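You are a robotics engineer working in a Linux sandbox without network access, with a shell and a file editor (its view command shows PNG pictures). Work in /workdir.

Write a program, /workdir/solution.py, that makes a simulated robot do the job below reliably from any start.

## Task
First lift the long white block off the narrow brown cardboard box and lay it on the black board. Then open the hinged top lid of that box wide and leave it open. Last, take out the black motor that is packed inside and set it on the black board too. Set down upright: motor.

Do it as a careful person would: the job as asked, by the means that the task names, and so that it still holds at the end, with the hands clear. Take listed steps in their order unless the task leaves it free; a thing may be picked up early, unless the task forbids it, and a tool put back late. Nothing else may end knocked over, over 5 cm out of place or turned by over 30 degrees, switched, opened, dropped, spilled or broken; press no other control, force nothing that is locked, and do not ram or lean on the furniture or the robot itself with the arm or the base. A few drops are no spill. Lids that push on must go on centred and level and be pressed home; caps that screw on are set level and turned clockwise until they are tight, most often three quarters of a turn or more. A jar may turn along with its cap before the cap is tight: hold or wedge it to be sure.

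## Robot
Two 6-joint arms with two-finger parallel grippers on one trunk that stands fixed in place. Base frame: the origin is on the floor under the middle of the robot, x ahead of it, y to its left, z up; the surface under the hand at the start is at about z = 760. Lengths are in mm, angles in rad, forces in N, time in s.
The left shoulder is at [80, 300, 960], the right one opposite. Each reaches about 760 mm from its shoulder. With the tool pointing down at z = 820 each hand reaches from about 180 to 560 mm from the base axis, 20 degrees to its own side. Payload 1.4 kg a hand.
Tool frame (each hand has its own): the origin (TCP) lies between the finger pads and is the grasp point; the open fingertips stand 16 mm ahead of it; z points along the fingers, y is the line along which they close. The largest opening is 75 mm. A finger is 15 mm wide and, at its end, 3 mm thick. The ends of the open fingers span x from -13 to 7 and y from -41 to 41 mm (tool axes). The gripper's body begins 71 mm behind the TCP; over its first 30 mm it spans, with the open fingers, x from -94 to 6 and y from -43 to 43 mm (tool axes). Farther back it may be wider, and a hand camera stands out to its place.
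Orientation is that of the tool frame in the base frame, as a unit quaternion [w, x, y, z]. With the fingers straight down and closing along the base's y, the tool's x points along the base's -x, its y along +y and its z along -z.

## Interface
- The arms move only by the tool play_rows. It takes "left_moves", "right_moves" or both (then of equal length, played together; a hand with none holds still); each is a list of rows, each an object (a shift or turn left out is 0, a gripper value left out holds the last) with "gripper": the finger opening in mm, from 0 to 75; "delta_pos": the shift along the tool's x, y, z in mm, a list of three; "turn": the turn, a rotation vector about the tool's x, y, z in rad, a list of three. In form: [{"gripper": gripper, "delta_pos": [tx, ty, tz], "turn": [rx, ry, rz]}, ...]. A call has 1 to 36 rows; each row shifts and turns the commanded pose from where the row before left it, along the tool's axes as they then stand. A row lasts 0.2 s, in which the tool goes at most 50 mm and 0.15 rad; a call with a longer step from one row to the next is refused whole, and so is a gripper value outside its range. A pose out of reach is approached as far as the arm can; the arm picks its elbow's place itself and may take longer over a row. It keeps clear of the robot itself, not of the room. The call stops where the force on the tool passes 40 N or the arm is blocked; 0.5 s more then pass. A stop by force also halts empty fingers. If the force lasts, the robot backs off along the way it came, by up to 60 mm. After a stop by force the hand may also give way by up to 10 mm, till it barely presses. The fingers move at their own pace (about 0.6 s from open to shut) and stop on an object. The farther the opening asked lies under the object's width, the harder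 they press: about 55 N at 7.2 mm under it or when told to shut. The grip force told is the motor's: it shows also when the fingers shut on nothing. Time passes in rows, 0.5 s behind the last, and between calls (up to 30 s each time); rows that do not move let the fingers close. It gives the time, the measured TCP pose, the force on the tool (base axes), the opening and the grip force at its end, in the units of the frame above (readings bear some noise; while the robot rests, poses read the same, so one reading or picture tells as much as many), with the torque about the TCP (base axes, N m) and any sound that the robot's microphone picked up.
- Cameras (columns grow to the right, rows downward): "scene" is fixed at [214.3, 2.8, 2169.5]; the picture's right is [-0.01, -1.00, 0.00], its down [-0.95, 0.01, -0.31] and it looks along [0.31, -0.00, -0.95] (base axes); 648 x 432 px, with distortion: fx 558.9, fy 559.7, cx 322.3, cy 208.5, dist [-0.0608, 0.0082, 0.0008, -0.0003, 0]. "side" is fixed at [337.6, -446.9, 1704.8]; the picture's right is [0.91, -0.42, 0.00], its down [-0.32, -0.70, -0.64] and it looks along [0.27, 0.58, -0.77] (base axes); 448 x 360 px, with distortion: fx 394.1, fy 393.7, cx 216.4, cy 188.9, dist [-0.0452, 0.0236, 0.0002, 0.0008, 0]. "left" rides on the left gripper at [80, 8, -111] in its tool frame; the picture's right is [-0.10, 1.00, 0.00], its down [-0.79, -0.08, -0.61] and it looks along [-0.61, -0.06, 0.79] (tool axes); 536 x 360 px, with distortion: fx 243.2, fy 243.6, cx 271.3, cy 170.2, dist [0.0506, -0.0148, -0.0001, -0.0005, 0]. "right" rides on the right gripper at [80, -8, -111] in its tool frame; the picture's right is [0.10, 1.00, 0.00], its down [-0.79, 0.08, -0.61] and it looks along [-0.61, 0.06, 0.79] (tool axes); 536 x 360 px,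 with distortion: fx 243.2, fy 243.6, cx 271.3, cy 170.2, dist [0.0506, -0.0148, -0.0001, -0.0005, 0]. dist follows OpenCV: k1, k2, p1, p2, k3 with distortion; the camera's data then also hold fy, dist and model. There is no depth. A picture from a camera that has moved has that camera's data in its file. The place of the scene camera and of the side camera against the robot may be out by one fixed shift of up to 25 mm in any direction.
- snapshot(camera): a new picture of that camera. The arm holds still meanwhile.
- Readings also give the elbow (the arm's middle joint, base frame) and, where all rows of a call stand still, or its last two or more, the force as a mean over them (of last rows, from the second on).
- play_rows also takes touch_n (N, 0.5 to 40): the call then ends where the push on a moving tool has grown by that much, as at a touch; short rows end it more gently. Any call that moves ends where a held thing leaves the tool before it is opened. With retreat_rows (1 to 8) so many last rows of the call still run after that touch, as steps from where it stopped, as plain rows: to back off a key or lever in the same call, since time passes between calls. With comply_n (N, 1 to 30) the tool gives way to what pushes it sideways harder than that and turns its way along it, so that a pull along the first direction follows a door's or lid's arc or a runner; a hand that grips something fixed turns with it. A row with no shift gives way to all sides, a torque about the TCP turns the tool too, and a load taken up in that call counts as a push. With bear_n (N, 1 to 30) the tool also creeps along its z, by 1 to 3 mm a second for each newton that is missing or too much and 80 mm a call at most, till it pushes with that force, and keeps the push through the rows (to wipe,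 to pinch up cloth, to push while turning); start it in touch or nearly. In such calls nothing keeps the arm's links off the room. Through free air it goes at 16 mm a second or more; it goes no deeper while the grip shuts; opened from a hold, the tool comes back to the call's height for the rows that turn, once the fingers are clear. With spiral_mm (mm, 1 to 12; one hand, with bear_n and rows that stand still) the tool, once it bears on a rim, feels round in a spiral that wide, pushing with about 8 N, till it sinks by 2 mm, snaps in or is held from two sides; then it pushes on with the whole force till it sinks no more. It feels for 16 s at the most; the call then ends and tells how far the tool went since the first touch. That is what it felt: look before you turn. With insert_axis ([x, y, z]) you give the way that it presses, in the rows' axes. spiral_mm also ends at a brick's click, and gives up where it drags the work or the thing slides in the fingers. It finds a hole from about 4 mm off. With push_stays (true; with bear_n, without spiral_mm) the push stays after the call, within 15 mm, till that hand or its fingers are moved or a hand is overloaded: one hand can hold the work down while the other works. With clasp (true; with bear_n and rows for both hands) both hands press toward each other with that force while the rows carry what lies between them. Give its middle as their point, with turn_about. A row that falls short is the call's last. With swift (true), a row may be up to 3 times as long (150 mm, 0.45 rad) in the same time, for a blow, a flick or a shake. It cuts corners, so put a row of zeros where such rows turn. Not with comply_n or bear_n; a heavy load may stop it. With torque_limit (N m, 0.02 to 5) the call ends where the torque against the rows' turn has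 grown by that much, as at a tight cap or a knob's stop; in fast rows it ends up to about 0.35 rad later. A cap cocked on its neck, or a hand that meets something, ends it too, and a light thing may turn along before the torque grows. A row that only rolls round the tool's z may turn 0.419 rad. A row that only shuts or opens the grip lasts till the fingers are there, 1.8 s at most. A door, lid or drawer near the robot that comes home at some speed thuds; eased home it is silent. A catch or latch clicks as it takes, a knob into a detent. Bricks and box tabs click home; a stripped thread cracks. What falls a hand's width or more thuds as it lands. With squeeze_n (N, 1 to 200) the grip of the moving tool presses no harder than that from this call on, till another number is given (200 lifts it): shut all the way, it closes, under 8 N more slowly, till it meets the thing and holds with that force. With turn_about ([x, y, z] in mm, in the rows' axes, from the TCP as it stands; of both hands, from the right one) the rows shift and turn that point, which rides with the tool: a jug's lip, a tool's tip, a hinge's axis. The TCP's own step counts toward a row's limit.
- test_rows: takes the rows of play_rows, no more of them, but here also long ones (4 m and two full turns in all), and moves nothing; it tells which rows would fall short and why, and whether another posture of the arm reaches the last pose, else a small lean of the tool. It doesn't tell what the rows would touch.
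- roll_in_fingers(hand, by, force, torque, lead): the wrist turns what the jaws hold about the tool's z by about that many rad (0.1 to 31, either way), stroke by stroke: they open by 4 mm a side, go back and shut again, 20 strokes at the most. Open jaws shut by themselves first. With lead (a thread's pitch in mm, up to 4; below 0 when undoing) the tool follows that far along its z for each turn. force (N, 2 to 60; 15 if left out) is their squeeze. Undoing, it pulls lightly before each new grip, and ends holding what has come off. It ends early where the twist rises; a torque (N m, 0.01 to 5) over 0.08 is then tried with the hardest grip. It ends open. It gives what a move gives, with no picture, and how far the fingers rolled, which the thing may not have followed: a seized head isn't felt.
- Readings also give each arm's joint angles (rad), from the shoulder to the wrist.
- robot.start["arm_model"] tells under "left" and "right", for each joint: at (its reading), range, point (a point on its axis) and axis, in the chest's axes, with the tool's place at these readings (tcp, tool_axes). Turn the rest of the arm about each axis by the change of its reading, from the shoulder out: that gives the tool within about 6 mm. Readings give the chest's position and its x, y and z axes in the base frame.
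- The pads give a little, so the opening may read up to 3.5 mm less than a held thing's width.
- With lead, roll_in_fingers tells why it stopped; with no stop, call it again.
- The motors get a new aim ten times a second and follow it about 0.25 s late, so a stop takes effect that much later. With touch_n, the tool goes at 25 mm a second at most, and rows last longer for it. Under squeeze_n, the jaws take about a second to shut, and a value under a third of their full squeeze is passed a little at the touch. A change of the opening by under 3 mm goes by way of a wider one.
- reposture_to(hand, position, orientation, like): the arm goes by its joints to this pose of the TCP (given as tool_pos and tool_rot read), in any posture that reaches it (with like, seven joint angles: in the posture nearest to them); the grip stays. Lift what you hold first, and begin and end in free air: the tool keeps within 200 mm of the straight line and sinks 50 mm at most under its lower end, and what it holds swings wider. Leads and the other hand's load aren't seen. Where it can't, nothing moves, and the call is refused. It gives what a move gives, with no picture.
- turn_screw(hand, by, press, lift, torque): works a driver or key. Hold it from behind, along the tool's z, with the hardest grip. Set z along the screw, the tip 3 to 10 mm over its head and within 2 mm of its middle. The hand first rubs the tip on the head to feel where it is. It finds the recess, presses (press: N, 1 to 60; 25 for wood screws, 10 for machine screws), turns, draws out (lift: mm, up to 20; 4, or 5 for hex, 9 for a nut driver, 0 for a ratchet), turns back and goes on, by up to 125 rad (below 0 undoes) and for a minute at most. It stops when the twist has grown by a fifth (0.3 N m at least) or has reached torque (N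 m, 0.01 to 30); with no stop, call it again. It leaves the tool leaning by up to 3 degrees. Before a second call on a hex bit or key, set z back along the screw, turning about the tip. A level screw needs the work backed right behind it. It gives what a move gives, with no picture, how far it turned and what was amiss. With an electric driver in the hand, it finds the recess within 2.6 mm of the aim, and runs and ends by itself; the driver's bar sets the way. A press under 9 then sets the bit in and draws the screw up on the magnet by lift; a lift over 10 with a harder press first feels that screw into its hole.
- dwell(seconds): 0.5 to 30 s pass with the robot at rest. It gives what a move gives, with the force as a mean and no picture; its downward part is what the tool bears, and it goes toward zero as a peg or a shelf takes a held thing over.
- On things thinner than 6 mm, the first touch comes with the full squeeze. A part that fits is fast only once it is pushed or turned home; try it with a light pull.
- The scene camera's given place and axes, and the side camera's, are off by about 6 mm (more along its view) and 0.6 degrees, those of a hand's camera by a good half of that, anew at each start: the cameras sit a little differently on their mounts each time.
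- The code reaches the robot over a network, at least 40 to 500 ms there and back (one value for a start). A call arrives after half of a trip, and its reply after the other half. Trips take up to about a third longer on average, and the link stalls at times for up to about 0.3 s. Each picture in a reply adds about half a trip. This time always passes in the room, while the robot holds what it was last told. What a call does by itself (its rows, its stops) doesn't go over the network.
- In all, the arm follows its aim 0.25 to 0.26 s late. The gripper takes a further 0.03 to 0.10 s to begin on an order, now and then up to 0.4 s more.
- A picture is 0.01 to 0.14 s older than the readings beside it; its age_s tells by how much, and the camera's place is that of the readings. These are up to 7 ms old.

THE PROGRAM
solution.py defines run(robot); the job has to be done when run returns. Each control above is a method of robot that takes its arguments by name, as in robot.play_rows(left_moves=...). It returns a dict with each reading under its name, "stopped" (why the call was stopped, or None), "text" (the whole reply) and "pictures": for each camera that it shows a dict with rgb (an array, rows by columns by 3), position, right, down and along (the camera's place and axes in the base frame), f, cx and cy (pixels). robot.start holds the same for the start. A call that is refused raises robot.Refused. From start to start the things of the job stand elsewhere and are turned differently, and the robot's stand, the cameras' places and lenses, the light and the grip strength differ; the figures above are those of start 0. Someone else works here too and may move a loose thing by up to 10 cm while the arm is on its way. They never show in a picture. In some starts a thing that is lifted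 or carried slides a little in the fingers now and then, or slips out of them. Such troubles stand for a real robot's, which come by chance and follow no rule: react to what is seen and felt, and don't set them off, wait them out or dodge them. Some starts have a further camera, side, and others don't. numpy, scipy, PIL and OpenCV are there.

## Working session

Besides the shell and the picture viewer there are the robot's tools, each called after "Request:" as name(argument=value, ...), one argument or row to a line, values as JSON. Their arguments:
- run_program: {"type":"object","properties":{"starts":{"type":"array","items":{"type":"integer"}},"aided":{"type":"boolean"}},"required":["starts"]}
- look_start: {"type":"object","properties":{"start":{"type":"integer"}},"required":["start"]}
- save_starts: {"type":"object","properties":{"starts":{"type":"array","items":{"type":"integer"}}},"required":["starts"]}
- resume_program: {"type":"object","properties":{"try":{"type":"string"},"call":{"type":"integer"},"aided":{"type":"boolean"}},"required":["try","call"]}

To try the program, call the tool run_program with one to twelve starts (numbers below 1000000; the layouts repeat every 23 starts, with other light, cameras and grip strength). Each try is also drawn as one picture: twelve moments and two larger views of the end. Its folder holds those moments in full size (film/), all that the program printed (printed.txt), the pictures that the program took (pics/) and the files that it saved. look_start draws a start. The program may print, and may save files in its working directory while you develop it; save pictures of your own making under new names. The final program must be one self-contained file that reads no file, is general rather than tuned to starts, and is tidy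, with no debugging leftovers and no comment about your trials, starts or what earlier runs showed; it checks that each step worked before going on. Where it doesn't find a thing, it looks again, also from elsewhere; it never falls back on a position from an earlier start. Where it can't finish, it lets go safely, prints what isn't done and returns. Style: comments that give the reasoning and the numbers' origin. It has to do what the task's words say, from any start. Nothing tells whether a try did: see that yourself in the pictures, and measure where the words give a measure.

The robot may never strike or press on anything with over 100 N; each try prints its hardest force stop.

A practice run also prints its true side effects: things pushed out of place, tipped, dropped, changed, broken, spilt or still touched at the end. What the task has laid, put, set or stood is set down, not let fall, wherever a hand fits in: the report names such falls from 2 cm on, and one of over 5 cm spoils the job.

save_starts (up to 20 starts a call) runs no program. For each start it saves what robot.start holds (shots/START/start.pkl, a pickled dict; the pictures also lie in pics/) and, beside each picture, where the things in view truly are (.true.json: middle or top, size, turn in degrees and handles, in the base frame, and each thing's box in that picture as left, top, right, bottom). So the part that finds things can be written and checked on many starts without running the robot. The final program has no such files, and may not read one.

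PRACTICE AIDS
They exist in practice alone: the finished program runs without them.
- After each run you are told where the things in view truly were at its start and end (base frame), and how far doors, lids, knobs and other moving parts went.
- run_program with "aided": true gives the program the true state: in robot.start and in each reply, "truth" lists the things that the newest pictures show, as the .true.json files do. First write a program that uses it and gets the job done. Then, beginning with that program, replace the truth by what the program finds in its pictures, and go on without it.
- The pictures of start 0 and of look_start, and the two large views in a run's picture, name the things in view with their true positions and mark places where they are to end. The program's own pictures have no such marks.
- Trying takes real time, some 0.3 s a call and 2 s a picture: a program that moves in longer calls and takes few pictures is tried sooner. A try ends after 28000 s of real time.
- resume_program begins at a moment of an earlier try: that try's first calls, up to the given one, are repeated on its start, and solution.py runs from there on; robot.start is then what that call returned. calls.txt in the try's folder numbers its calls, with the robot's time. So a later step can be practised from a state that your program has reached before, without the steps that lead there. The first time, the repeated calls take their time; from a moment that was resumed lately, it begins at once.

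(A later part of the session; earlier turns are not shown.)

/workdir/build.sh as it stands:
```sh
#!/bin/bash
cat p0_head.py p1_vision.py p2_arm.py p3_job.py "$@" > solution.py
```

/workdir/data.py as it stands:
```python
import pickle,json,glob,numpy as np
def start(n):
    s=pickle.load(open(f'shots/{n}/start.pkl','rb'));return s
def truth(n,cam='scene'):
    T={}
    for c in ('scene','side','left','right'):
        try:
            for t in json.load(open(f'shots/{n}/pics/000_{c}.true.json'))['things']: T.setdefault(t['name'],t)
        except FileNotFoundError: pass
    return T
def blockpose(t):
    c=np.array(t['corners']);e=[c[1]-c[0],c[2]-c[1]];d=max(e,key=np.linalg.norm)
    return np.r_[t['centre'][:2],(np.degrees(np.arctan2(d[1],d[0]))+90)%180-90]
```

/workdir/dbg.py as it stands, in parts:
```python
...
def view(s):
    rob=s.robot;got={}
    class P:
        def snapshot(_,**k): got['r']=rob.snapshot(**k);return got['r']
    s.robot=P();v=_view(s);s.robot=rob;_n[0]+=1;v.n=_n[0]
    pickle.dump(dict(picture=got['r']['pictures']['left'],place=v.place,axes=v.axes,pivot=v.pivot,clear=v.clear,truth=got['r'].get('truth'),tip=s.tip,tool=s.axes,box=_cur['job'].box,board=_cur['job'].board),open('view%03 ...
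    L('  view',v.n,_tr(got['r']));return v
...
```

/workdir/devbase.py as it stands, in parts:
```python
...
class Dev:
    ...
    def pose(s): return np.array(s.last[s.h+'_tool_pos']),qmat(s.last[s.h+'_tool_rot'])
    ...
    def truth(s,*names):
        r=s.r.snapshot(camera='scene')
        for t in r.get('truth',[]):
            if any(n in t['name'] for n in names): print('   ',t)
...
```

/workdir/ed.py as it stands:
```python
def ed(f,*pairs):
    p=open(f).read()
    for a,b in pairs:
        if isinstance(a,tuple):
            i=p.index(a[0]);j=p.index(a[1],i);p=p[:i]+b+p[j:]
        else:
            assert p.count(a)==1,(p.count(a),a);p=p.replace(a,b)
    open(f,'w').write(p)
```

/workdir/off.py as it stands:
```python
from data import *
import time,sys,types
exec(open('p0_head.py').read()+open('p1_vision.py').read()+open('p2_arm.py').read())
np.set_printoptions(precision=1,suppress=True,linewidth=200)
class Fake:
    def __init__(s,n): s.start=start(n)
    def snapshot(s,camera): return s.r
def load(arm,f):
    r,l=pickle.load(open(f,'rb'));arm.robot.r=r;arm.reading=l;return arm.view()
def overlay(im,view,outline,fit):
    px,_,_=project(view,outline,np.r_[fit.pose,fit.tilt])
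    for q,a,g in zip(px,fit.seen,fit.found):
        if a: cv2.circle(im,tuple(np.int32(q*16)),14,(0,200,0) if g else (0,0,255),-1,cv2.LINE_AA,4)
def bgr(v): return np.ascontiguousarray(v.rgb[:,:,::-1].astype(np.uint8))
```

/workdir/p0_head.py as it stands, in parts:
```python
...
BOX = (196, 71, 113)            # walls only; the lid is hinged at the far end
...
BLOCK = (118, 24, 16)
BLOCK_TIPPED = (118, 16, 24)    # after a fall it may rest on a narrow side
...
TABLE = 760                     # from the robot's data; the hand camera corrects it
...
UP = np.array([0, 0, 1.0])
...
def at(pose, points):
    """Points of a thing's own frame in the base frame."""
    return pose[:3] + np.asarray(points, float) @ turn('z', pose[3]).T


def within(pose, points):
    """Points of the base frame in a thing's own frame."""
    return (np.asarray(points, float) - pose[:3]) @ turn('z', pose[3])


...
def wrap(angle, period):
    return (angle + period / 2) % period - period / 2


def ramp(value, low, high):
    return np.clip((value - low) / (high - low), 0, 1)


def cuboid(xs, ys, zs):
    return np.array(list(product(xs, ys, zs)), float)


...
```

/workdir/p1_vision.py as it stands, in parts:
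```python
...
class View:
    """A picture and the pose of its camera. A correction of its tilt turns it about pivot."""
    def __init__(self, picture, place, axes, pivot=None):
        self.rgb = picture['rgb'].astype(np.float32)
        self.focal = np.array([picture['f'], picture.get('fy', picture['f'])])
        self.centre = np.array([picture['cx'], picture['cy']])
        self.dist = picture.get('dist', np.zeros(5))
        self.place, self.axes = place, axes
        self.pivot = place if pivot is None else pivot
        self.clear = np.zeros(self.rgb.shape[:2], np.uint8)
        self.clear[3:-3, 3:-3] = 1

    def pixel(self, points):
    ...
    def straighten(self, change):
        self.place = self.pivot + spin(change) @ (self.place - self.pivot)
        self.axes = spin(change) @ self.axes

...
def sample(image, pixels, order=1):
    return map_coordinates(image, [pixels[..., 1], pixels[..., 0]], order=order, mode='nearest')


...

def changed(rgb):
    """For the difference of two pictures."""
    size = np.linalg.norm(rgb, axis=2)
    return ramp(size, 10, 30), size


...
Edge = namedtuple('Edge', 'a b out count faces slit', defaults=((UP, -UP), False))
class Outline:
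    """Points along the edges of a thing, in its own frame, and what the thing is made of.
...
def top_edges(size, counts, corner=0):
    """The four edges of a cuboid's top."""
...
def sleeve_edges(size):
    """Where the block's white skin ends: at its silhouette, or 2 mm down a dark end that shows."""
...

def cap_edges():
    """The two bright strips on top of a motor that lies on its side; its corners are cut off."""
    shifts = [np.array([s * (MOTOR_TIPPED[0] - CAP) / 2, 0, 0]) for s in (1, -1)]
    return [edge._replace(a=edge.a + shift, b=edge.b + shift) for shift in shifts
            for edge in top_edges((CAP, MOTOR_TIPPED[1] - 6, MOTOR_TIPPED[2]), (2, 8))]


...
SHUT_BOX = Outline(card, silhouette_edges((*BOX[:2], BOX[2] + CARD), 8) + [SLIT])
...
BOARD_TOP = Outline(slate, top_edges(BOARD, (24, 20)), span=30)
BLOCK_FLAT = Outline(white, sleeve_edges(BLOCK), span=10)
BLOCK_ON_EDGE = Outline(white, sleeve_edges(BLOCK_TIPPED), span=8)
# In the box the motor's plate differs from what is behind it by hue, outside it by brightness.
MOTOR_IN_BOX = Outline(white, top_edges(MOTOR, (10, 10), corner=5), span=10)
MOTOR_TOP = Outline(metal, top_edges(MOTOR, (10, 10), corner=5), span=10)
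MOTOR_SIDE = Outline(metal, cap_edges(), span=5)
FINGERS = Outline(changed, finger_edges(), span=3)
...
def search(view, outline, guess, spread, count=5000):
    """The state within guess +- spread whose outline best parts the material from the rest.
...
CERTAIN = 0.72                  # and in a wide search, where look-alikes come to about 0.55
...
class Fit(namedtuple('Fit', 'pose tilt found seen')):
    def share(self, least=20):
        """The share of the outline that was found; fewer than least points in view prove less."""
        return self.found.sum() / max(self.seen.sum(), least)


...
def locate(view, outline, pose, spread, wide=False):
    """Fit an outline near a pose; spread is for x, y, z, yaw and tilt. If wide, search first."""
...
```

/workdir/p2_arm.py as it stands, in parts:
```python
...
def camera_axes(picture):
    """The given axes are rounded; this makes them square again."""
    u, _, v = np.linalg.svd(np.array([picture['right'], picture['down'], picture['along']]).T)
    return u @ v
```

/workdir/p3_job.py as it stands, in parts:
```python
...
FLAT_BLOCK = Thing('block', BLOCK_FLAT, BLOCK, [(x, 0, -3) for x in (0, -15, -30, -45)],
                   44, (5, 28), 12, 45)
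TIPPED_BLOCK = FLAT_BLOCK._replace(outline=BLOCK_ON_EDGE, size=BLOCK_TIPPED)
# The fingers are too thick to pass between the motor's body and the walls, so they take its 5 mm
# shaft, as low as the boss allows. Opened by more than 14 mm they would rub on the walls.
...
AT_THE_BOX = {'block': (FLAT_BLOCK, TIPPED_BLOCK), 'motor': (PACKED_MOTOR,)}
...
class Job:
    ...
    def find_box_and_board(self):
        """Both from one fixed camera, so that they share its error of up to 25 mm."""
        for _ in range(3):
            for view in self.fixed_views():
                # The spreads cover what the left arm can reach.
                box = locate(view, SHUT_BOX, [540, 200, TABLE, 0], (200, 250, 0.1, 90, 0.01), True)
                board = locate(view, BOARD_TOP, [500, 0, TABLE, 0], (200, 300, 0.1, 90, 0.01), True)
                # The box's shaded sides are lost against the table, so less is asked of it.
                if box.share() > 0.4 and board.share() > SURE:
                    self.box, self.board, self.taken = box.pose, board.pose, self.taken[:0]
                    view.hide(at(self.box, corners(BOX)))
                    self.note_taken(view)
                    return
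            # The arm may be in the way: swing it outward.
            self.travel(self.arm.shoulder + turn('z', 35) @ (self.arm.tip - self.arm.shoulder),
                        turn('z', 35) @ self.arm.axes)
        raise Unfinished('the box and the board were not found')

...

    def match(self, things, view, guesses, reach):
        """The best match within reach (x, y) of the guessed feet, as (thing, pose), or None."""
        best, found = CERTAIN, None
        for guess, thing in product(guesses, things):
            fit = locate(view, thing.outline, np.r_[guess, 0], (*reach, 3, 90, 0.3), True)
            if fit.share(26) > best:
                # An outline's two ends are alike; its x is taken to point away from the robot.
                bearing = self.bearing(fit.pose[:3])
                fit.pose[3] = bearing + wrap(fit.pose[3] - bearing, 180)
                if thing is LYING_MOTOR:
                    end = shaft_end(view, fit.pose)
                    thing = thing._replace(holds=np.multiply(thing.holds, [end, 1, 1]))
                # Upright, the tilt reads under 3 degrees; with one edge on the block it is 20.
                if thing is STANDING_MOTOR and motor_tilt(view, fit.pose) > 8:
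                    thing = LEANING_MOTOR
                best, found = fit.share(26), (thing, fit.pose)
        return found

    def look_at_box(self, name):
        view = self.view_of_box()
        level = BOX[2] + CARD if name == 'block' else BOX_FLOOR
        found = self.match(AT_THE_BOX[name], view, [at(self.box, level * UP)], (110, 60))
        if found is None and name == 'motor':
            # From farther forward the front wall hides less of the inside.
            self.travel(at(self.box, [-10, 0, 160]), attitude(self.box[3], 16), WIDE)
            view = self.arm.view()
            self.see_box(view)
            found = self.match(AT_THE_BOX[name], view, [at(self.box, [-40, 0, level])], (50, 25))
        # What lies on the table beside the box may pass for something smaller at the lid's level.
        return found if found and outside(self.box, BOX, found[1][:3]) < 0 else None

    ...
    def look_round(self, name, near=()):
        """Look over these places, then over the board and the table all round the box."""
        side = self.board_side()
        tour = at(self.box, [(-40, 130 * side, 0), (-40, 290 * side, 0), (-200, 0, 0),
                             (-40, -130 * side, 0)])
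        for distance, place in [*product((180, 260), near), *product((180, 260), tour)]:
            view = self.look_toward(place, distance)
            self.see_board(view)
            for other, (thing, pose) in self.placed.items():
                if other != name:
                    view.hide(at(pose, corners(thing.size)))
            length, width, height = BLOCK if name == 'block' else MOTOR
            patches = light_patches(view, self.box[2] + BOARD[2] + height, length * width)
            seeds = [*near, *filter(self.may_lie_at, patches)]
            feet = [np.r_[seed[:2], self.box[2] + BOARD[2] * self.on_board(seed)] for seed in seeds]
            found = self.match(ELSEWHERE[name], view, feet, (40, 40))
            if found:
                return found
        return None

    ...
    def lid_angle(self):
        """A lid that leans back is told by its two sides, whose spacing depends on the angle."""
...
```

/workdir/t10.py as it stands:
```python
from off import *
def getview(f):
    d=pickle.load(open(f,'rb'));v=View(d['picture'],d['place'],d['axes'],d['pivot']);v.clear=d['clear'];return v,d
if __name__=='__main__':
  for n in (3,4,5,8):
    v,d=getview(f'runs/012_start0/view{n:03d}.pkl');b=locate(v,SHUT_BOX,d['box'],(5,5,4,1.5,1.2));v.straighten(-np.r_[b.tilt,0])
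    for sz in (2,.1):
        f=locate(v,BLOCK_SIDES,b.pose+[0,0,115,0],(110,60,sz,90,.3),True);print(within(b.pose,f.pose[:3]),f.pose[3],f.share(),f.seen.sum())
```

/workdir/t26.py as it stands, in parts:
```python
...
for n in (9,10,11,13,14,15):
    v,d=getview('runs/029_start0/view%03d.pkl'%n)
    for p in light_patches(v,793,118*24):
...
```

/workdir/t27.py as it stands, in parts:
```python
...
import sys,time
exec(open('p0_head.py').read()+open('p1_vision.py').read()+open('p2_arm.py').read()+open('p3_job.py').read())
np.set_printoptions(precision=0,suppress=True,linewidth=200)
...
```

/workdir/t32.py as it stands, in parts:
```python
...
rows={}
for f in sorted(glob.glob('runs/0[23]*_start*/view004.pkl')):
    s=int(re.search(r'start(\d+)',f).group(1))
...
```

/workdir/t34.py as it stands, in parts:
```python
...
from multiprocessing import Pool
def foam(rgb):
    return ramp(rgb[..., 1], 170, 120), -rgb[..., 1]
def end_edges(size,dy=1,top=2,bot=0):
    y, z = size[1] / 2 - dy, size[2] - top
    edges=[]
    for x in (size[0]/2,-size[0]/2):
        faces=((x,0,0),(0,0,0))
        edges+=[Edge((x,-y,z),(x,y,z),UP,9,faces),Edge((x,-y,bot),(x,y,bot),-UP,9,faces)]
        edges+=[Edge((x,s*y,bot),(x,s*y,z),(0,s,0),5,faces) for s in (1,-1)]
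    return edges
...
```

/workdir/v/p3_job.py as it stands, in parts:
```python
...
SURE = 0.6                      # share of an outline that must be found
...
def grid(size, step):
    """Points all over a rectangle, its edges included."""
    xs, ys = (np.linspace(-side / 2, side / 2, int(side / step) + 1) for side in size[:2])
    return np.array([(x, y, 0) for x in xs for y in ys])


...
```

View /workdir/v/a.png

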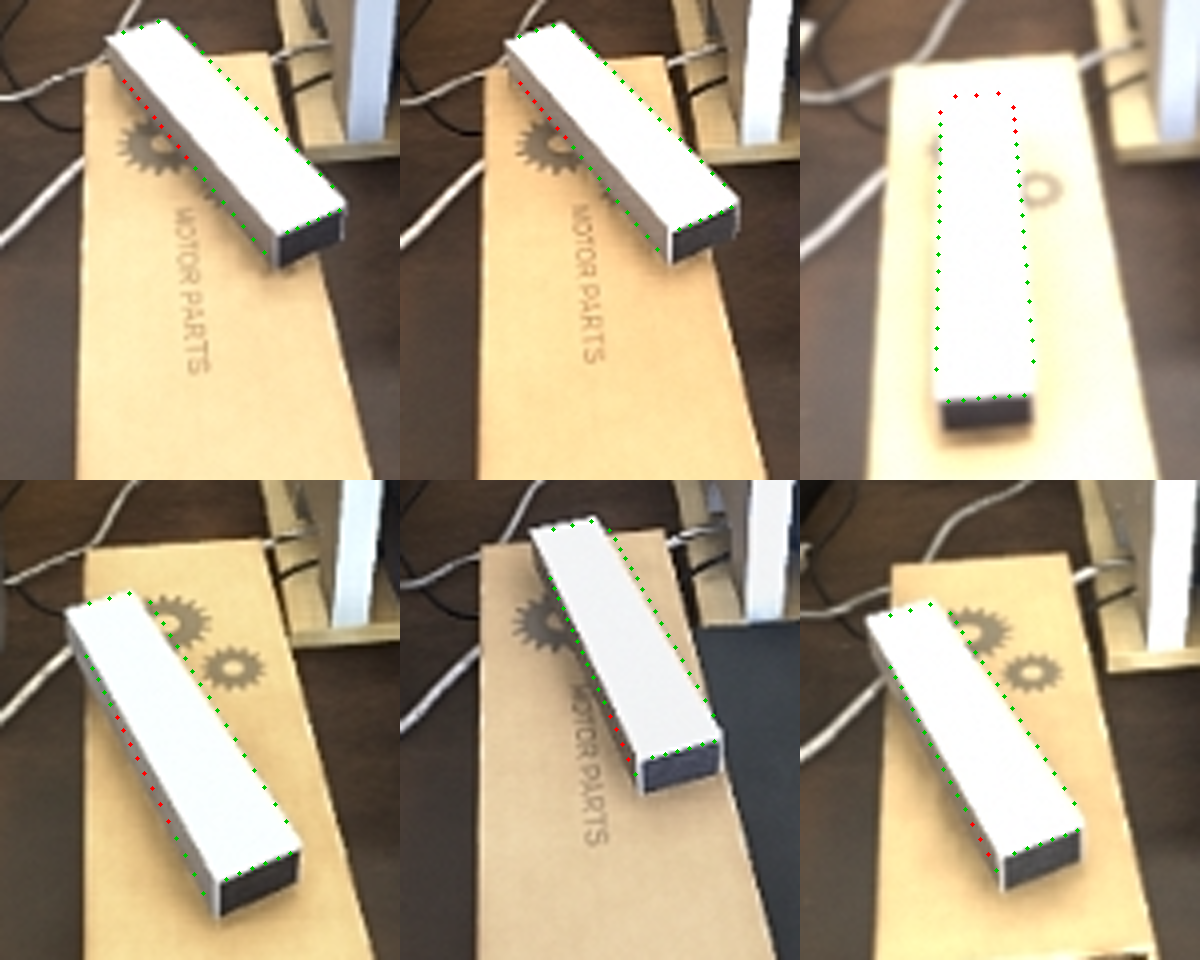

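```bash
cd /workdir; cat > e.py <<'E'
from ed import ed
ed('p1_vision.py',
("""        self.rgb = picture['rgb'].astype(np.float32)
""","""        # The thresholds on brightness suit a median of 55 to 90; brighter pictures are dimmed.
        self.rgb = np.float32(picture['rgb'] * min(1.0, 90 / np.median(picture['rgb'])))
"""),
("""def changed(rgb):
""","""def foam(rgb):
    \"\"\"The block's bare ends are less than half as bright as its skin.\"\"\"
    return ramp(rgb[..., 1] / rgb.max(), 0.7, 0.45), -rgb[..., 1]


def changed(rgb):
"""),
("""def cap_edges():
""","""def end_edges():
    \"\"\"Round the block's dark ends, inside the skin.\"\"\"
    edges, y, z = [], BLOCK[1] / 2 - 1, BLOCK[2] - 2
    for x in (BLOCK[0] / 2, -BLOCK[0] / 2):
        faces = (x, 0, 0), (0, 0, 0)
        edges += [Edge((x, -y, h), (x, y, h), out, 9, faces) for h, out in ((z, UP), (0, -UP))]
        edges += [Edge((x, s * y, 0), (x, s * y, z), (0, s, 0), 5, faces) for s in (1, -1)]
    return edges


def cap_edges():
"""),
("""BLOCK_ON_EDGE = Outline(white, sleeve_edges(BLOCK_TIPPED), span=8)
""","""BLOCK_ON_EDGE = Outline(white, sleeve_edges(BLOCK_TIPPED), span=8)
# A shaded side of the block may be as dull as the lid, and in glare the lid as white as the block.
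BLOCK_TOP = Outline(white, top_edges(BLOCK, (17, 4)), span=10)
BLOCK_END = Outline(foam, end_edges(), span=6)
"""))
ed('p3_job.py',
("""# The fingers are too thick""","""ILL_LIT_BLOCK = [FLAT_BLOCK._replace(outline=outline) for outline in (BLOCK_TOP, BLOCK_END)]
# The fingers are too thick"""),
("""    def match(self, things, view, guesses, reach):
        \"\"\"The best match within reach (x, y) of the guessed feet, as (thing, pose), or None.\"\"\"
        best, found = CERTAIN, None
        for guess, thing in product(guesses, things):
            fit = locate(view, thing.outline, np.r_[guess, 0], (*reach, 3, 90, 0.3), True)
""","""    def match(self, things, view, feet, reach, best=CERTAIN):
        \"\"\"The best match near these feet, as (thing, pose), or None. reach: x, y, z and yaw.\"\"\"
        found = None
        for foot, thing in product(feet, things):
            fit = locate(view, thing.outline, np.r_[foot, self.box[3]], (*reach, 0.3), True)
"""),
("""[at(self.box, level * UP)], (110, 60))
        if found is None and name == 'motor':
""","""[at(self.box, level * UP)], (110, 60, 3, 90))
        if found is None and name == 'block':
            # A part of an outline proves less, so more of it is asked for, and it is sought only
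            # as a block can lie on so narrow a lid.
            feet = at(self.box, cuboid((-45, 0, 45), [0], [level]))
            found = self.match(ILL_LIT_BLOCK, view, feet, (30, 30, 1, 35), 0.85)
        elif found is None:
"""),
("""            found = self.match(AT_THE_BOX[name], view, [at(self.box, [-40, 0, level])], (50, 25))
""","""            feet = [at(self.box, [-40, 0, level])]
            found = self.match(AT_THE_BOX[name], view, feet, (50, 25, 3, 90))
"""),
("view, feet, (40, 40))","view, feet, (40, 40, 3, 90))"))
E
python3 e.py
cat > t38.py <<'E'
from t10 import *
exec(open('p3_job.py').read())
import glob,re
from multiprocessing import Pool
def go(f,gain):
    v,d=getview(f)
    p=dict(d['picture']);p['rgb']=np.uint8(np.clip(p['rgb']*float(gain),0,255));w=View(p,d['place'],d['axes'],d['pivot']);w.clear=d['clear']
    b=locate(v,SHUT_BOX,d['box'],(5,5,4,1.5,1.2));v.straighten(-np.r_[b.tilt,0]);w.straighten(-np.r_[b.tilt,0])
    j=Job.__new__(Job);j.box=b.pose;j.arm=types.SimpleNamespace(shoulder=np.array([80,300,960.]))
    return j,v,w
def one(a):
    s,f=a
    log=open(f.replace('view004.pkl','log.txt')).read()
    m=re.search(r'> lid_angle.*?view (\d+)',log,re.S)
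    out=[s]
    for gain in (1,1.9):
        if s==90 and gain>1: break
        j,v,w=go(f,gain);feet=at(j.box,cuboid((-45,0,45),[0],[115]))
        ref=j.match(AT_THE_BOX['block'],v,[at(j.box,115*UP)],(110,60,3,90))
        got=j.match(ILL_LIT_BLOCK,w,feet,(30,30,1,35),.85)
        if got is None: out.append('MISS')
        elif ref is None: out.append(str(within(j.box,got[1][:3])))
        else:
            e=np.r_[within(ref[1],got[1][:3])[:2],got[1][3]-ref[1][3]]
            out.append(('T' if got[0].outline is BLOCK_TOP else 'E')+(str(e) if np.abs(e).max()>5 else ''))
        if m:
            j,v,w=go(f.replace('004.pkl','%03d.pkl'%int(m.group(1))),gain);feet=at(j.box,cuboid((-45,0,45),[0],[115]))
            if j.match(ILL_LIT_BLOCK,w,feet,(30,30,1,35),.85): out.append('FALSE')
    return out
if __name__=='__main__':
    V=pickle.load(open('v4.pkl','rb'))
    with Pool(2) as p: print(p.map(one,sorted(V.items())))
E
time python3 t38.py
```

```text
[[0, 'E', 'E'], [1, 'T', 'E'], [2, 'T[-5.4  3.3  0.8]', 'E[-2.8  6.2  4.2]'], [3, 'T[-6.6  4.3  1.2]', 'E[-3.1  5.8  3.4]'], [4, 'T', 'E[-0.1  6.3  5.3]'], [5, 'E', 'E'], [6, 'T', 'E[3.6 7.9 7.7]'], [7, 'T', 'E[3.5 8.6 8.3]'], [8, 'E', 'MISS'], [12, 'T', 'E'], [13, 'T', 'E'], [15, 'T', 'E'], [16, 'T', 'MISS'], [17, 'T[-6.2  2.2  0.1]', 'E'], [20, 'T', 'E'], [21, 'T', 'E'], [22, 'E', 'E'], [40, 'T', 'E'], [42, 'E', 'E'], [43, 'T', 'E[3.5 6.7 6.6]'], [44, 'T', 'E'], [45, 'E', 'E'], [46, 'E', 'E'], [47, 'T', 'E'], [50, 'T', 'E'], [52, 'T', 'E'], [53, 'T', 'E'], [54, 'T', 'E'], [55, 'T', 'E'], [56, 'T', 'FALSE', 'E'], [57, 'T', 'E'], [58, 'T', 'E'], [59, 'E', 'E[ 3.6 -8.5 -9.1]'], [60, 'T', 'E'], [61, 'T', 'E[ 1.3 -7.2 -7.5]'], [62, 'T', 'E'], [63, 'T', 'E[-1.  11.5 10.4]'], [64, 'T', 'E'], [65, 'T', 'E'], [66, 'T', 'E'], [67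, 'T', 'E'], [68, 'E', 'E'], [69, 'E', 'E'], [70, 'T', 'E'], [71, 'T[-6.6  3.9  1. ]', 'E'], [72, 'T', 'E[ 5.8 -0.6 -1.1]'], [73, 'T', 'E'], [74, 'E', 'FALSE', 'E'], [75, 'T', 'E'], [76, 'T', 'E'], [77, 'T', 'E'], [78, 'T', 'E'], [79, 'T', 'E'], [80, 'T', 'E'], [81, 'T', 'E[3.1 8.2 8.1]'], [82, 'T', 'FALSE', 'E'], [83, 'E', 'E'], [84, 'T', 'E'], [85, 'E', 'MISS'], [86, 'T', 'FALSE', 'MISS'], [87, 'T', 'E'], [88, 'E', 'E'], [89, 'T', 'E'], [90, '[ 20.5   0.5 115. ]'], [91, 'T', 'E'], [92, 'E', 'E[ 1.7 -4.4 -5.3]'], [93, 'T', 'E']]
real	6m8.538s
user	11m0.207s
sys	0m2.185s
```

```bash
cd /workdir; cat > e.py <<'E'
from ed import ed
ed('p3_job.py',
("""ILL_LIT_BLOCK = [FLAT_BLOCK._replace(outline=outline) for outline in (BLOCK_TOP, BLOCK_END)]
""",""),
("""            feet = at(self.box, cuboid((-45, 0, 45), [0], [level]))
            found = self.match(ILL_LIT_BLOCK, view, feet, (30, 30, 1, 35), 0.85)
""","""            feet = at(self.box, cuboid((-45, 0, 45), [0], [level]))
            # Unless glare washes it out, the lid's print may pass for the block's end.
            blue = sample(view.rgb[..., 2], view.pixel(at(self.box, grid(BOX, 20) + level * UP)))
            outlines = [BLOCK_TOP] + [BLOCK_END] * (np.median(blue) > 0.8 * view.rgb.max()).item()
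            things = [FLAT_BLOCK._replace(outline=outline) for outline in outlines]
            found = self.match(things, view, feet, (30, 30, 1, 35), 0.85)
"""))
E
python3 e.py
cat > t39.py <<'E'
from t38 import *
V=pickle.load(open('v4.pkl','rb'))
for s in (56,74,82,86):
    f=V[s];log=open(f.replace('view004.pkl','log.txt')).read()
    m=re.search(r'> lid_angle.*?view (\d+)',log,re.S)
    j,v,w=go(f.replace('004.pkl','%03d.pkl'%int(m.group(1))),1)
    j.view_of_box=lambda:w
    print(s,j.look_at_box('block'))
j,v,w=go(V[90],1);j.view_of_box=lambda:w;r=j.look_at_box('block');print(r[0].outline is BLOCK_END,r[1])
E
python3 t39.py
cat > t40.py <<'E'
from off import *
import os
from multiprocessing import Pool
def one(n):
    s=start(n);T=truth(n);out=[n]
    for cam in ('scene','side'):
        if cam not in s['pictures']: continue
        p=s['pictures'][cam];view=View(p,np.array(p['position']),camera_axes(p))
        box = locate(view, SHUT_BOX, [540, 200, TABLE, 0], (200, 250, 0.1, 90, 0.01), True)
        board = locate(view, BOARD_TOP, [500, 0, TABLE, 0], (200, 300, 0.1, 90, 0.01), True)
        e1=np.r_[box.pose[:2]-T['cardboard box']['centre'][:2],wrap(box.pose[3],180)];e2=board.pose[:2]-T['black board']['centre'][:2]
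        ok=box.share()>.4 and board.share()>SURE
        out.append((cam,round(box.share(),2),round(board.share(),2),e1,e2,ok))
        if ok: break
    return out
if __name__=='__main__':
    with Pool(2) as p: R=p.map(one,sorted(int(x) for x in os.listdir('shots')))
    for r in R:
        c=r[-1]
        if len(r)>2 or not c[-1] or c[1]<.55 or c[2]<.8 or np.abs(c[3][:2]).max()>40 or abs(c[3][2])>2 or np.abs(c[4]-c[3][:2]).max()>15: print(r)
    print(len(R),np.std([r[-1][3][2] for r in R]))
E
time python3 t40.py
```

```text
56 None
74 None
82 None
86 None
True [608.3 154.8 878.6   0.4]
[5, ('scene', np.float64(0.81), np.float64(0.61), array([-3.6,  0.9, -1. ]), array([-1. ,  6.3]), np.True_)]
[6, ('scene', np.float64(0.67), np.float64(0.5), array([ 7.3, -2. , -0.6]), array([5.3, 4.8]), np.False_), ('side', np.float64(0.87), np.float64(0.88), array([  6.6, -13.1,   0.3]), array([ 9.5, -9.3]), np.True_)]
[13, ('scene', np.float64(0.7), np.float64(0.74), array([ 8.7, -9.7,  0.4]), array([10.2, -9.8]), np.True_)]
[21, ('scene', np.float64(0.85), np.float64(0.68), array([-13.9,  -6.1,   0.4]), array([-13.9,  -5.7]), np.True_)]
[25, ('scene', np.float64(0.78), np.float64(0.6), array([4.3, 1.9, 1.1]), array([8.5, 4.1]), np.True_)]
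[26, ('scene', np.float64(0.84), np.float64(0.77), array([-5.4, -5. ,  0.8]), array([-1.7, -2.5]), np.True_)]
[29, ('scene', np.float64(0.98), np.float64(0.7), array([-19.6,  12.5,   1.1]), array([-15.2,  16.1]), np.True_)]
[32, ('scene', np.float64(0.86), np.float64(0.76), array([-12.8, -12. ,   0.7]), array([ -8.8, -13. ]), np.True_)]
[34, ('scene', np.float64(0.84), np.float64(0.66), array([ 5.7, 14.5, -0.1]), array([11.1, 20.2]), np.True_)]
[38, ('scene', np.float64(0.69), np.float64(0.56), array([ -8.9, -22.5,   0.9]), array([ -5.1, -11.8]), np.False_), ('side', np.float64(0.87), np.float64(0.83), array([-0.3, -8.8,  0.3]), array([ 0.2, -6.7]), np.True_)]
[1001, ('scene', np.float64(0.75), np.float64(0.51), array([  4.3, -18.4,   0.6]), array([  7.7, -16.4]), np.False_), ('side', np.float64(0.86), np.float64(0.74), array([-2. ,  5.9, -0.1]), array([-0.5,  4.9]), np.True_)]
[1003, ('scene', np.float64(0.94), np.float64(0.59), array([  0.5, -13.2,   0.8]), array([  6.5, -11.7]), np.False_), ('side', np.float64(0.82), np.float64(0.82), array([10.9, -4.7, -0.1]), array([13.6, -5.1]), np.True_)]
[1012, ('scene', np.float64(0.67), np.float64(0.57), array([-5.6,  6.7,  0.4]), array([-2. , 13.1]), np.False_), ('side', np.float64(0.87), np.float64(0.92), array([-9.7,  8.9, -0.2]), array([-9.8,  9.9]), np.True_)]
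[1014, ('scene', np.float64(0.9), np.float64(0.76), array([-6.7, -5.8,  0.6]), array([-7.5, -2.1]), np.True_)]
[1017, ('scene', np.float64(0.66), np.float64(0.81), array([-6.6, 10.4,  0.1]), array([ -6.4, -15.4]), np.True_)]
[1018, ('scene', np.float64(0.8), np.float64(0.5), array([-18.7,  -9.5,  -1.1]), array([-16.8,  -5.4]), np.False_), ('side', np.float64(0.88), np.float64(0.93), array([-12.9, -15.3,   0.3]), array([-10.8, -13.5]), np.True_)]
[1032, ('scene', np.float64(0.86), np.float64(0.74), array([10.7,  3.6,  1.3]), array([11.9,  6. ]), np.True_)]
[1033, ('scene', np.float64(0.93), np.float64(0.51), array([6.6, 2. , 0.7]), array([6.3, 4.6]), np.False_), ('side', np.float64(0.63), np.float64(0.81), array([18.8,  5.8,  0. ]), array([14.4,  7.8]), np.True_)]
[1036, ('scene', np.float64(0.87), np.float64(0.75), array([ 6.5, -4.8, -0.1]), array([ 7.7, -4.5]), np.True_)]
[1039, ('scene', np.float64(0.87), np.float64(0.78), array([-16.8,  -4.5,   0. ]), array([-12. ,  -0.6]), np.True_)]
[1041, ('scene', np.float64(0.87), np.float64(0.72), array([ 8. , 12.4, -0.4]), array([ 7.2, 16.5]), np.True_)]
[1051, ('scene', np.float64(0.8), np.float64(0.77), array([ 0.6, 12.9,  0.8]), array([ 5.3, 13. ]), np.True_)]
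[1059, ('scene', np.float64(1.0), np.float64(0.77), array([ -0.4, -17.9,   0.3]), array([  0.9, -16.3]), np.True_)]
[1061, ('scene', np.float64(0.85), np.float64(0.76), array([-9.4, -2.4,  0.2]), array([-6.7, -0.1]), np.True_)]
[1063, ('scene', np.float64(0.44), np.float64(0.65), array([ 8.7, -8. , -0. ]), array([ 9.2, -3.8]), np.True_)]
[1066, ('scene', np.float64(0.96), np.float64(0.77), array([-0.4, 15.3,  0.3]), array([-1., 17.]), np.True_)]
[1067, ('scene', np.float64(0.68), np.float64(0.72), array([  8.5, -10.6,  -0.7]), array([ 8.8, -7.3]), np.True_)]
[1069, ('scene', np.float64(0.86), np.float64(0.74), array([-14. ,   5.3,   0.8]), array([-13.8,   7.1]), np.True_)]
[1071, ('scene', np.float64(0.79), np.float64(0.76), array([-9.6,  2.5, -0.5]), array([-8.7,  4.6]), np.True_)]
[1080, ('scene', np.float64(0.87), np.float64(0.73), array([ 4.1, 19.3, -0.4]), array([ 1.8, 19.6]), np.True_)]
[1087, ('scene', np.float64(0.87), np.float64(0.77), array([-3.4, 16. ,  0.6]), array([ 0.3, 19.2]), np.True_)]
[1088, ('scene', np.float64(0.87), np.float64(0.52), array([ -2.6, -12.6,   0.6]), array([ -1.3, -10. ]), np.False_), ('side', np.float64(0.67), np.float64(0.85), array([ 2.1, -4.4, -5.5]), array([3. , 4.9]), np.True_)]
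[1090, ('scene', np.float64(0.86), np.float64(0.56), array([8.3, 0.6, 0.3]), array([7.9, 4.4]), np.False_), ('side', np.float64(0.65), np.float64(0.74), array([20. , -8.7,  0.2]), array([22.2, -5. ]), np.True_)]
[1095, ('scene', np.float64(0.83), np.float64(0.76), array([-19.6,   5.7,   0.6]), array([-16. ,   7.9]), np.True_)]
140 0.7334522069215171
real	2m20.607s
user	4m28.815s
sys	0m4.089s
```

```bash
cd /workdir; for d in runs/03[0-5]_start*; do echo -n "${d##*start}:$(grep -m1 BOARD_TOP $d/log.txt | awk '{print $(NF-1)}') "; done; echo; cat > t41.py <<'E'
from off import *
ims=[]
for n in (1017,1018,1088,1001):
    p=start(n)['pictures']['scene'];view=View(p,np.array(p['position']),camera_axes(p))
    board = locate(view, BOARD_TOP, [500, 0, TABLE, 0], (200, 300, 0.1, 90, 0.01), True)
    im=bgr(view);overlay(im,view,BOARD_TOP,board);ims.append(cv2.resize(im[110:330,200:470],None,fx=2,fy=2))
cv2.imwrite('v/a.png',np.vstack([np.hstack(ims[:2]),np.hstack(ims[2:])]))
E
python3 t41.py
```

```text
0:0.97 1:0.99 20:0.99 6:0.50 8:1.00 0:0.97 1:0.99 6:0.50 8:1.00 1:0.99 13:0.82 15:0.90 6:0.50 8:1.00 1:0.99 15:0.90 16:0.99 21:0.77 72:0.50 73:0.99 74:0.75 75:0.97 76:0.76 77:0.94 78:0.99 79:0.94 80:0.89 81:0.80 82:0.97 83:1.00 73:0.99 79:0.94 84:0.72 85:1.00 86:0.80 87:1.00 88:0.80 89:0.98 90:1.00 91:0.81 92:1.00 93:0.82 
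```

View /workdir/v/a.png

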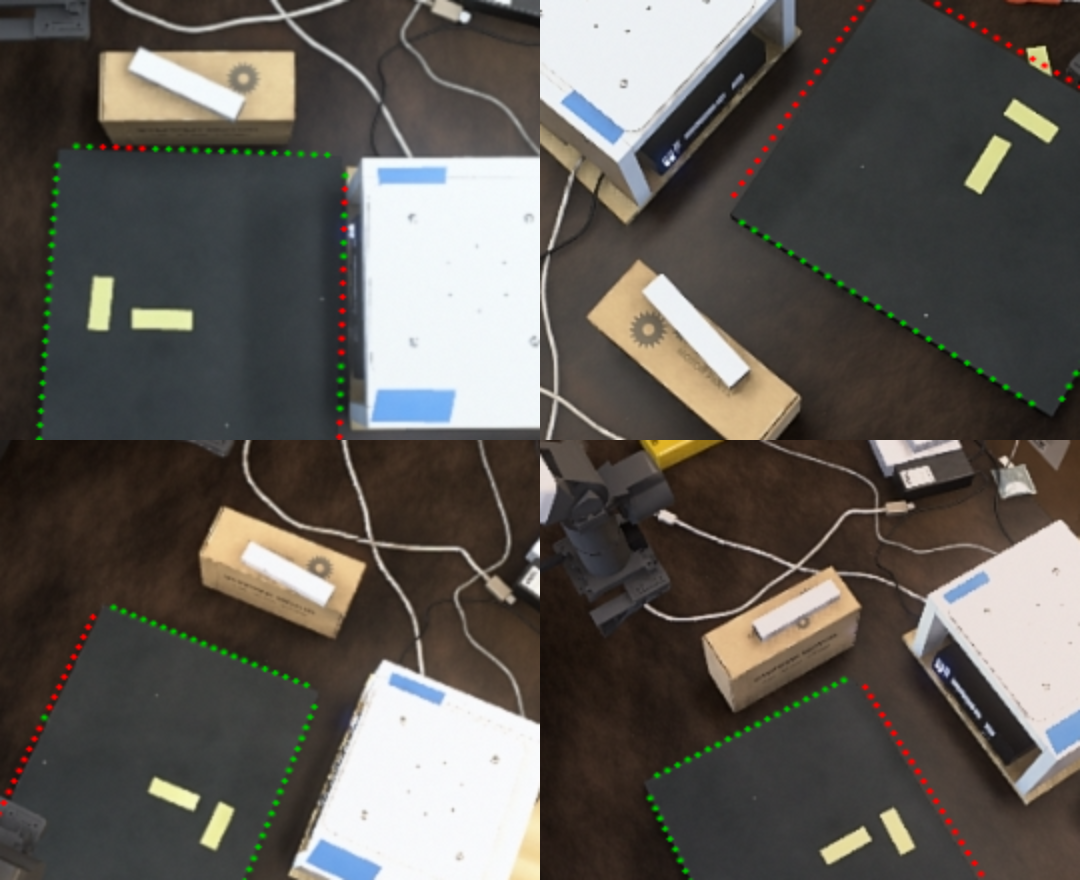

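```bash
cd /workdir; cat > e.py <<'E'
from ed import ed
ed('p3_job.py',
("""                # The box's shaded sides are lost against the table, so less is asked of it.
                if box.share() > 0.4 and board.share() > SURE:
""","""                # Half of each may be missed: the box's shaded sides are lost against the table,
                # and the camera's error changes the board's size by some pixels.
                if min(box.share(), board.share()) > 0.4:
"""))
E
python3 e.py; ./build.sh dbg.py
```

```text
(no output)
```

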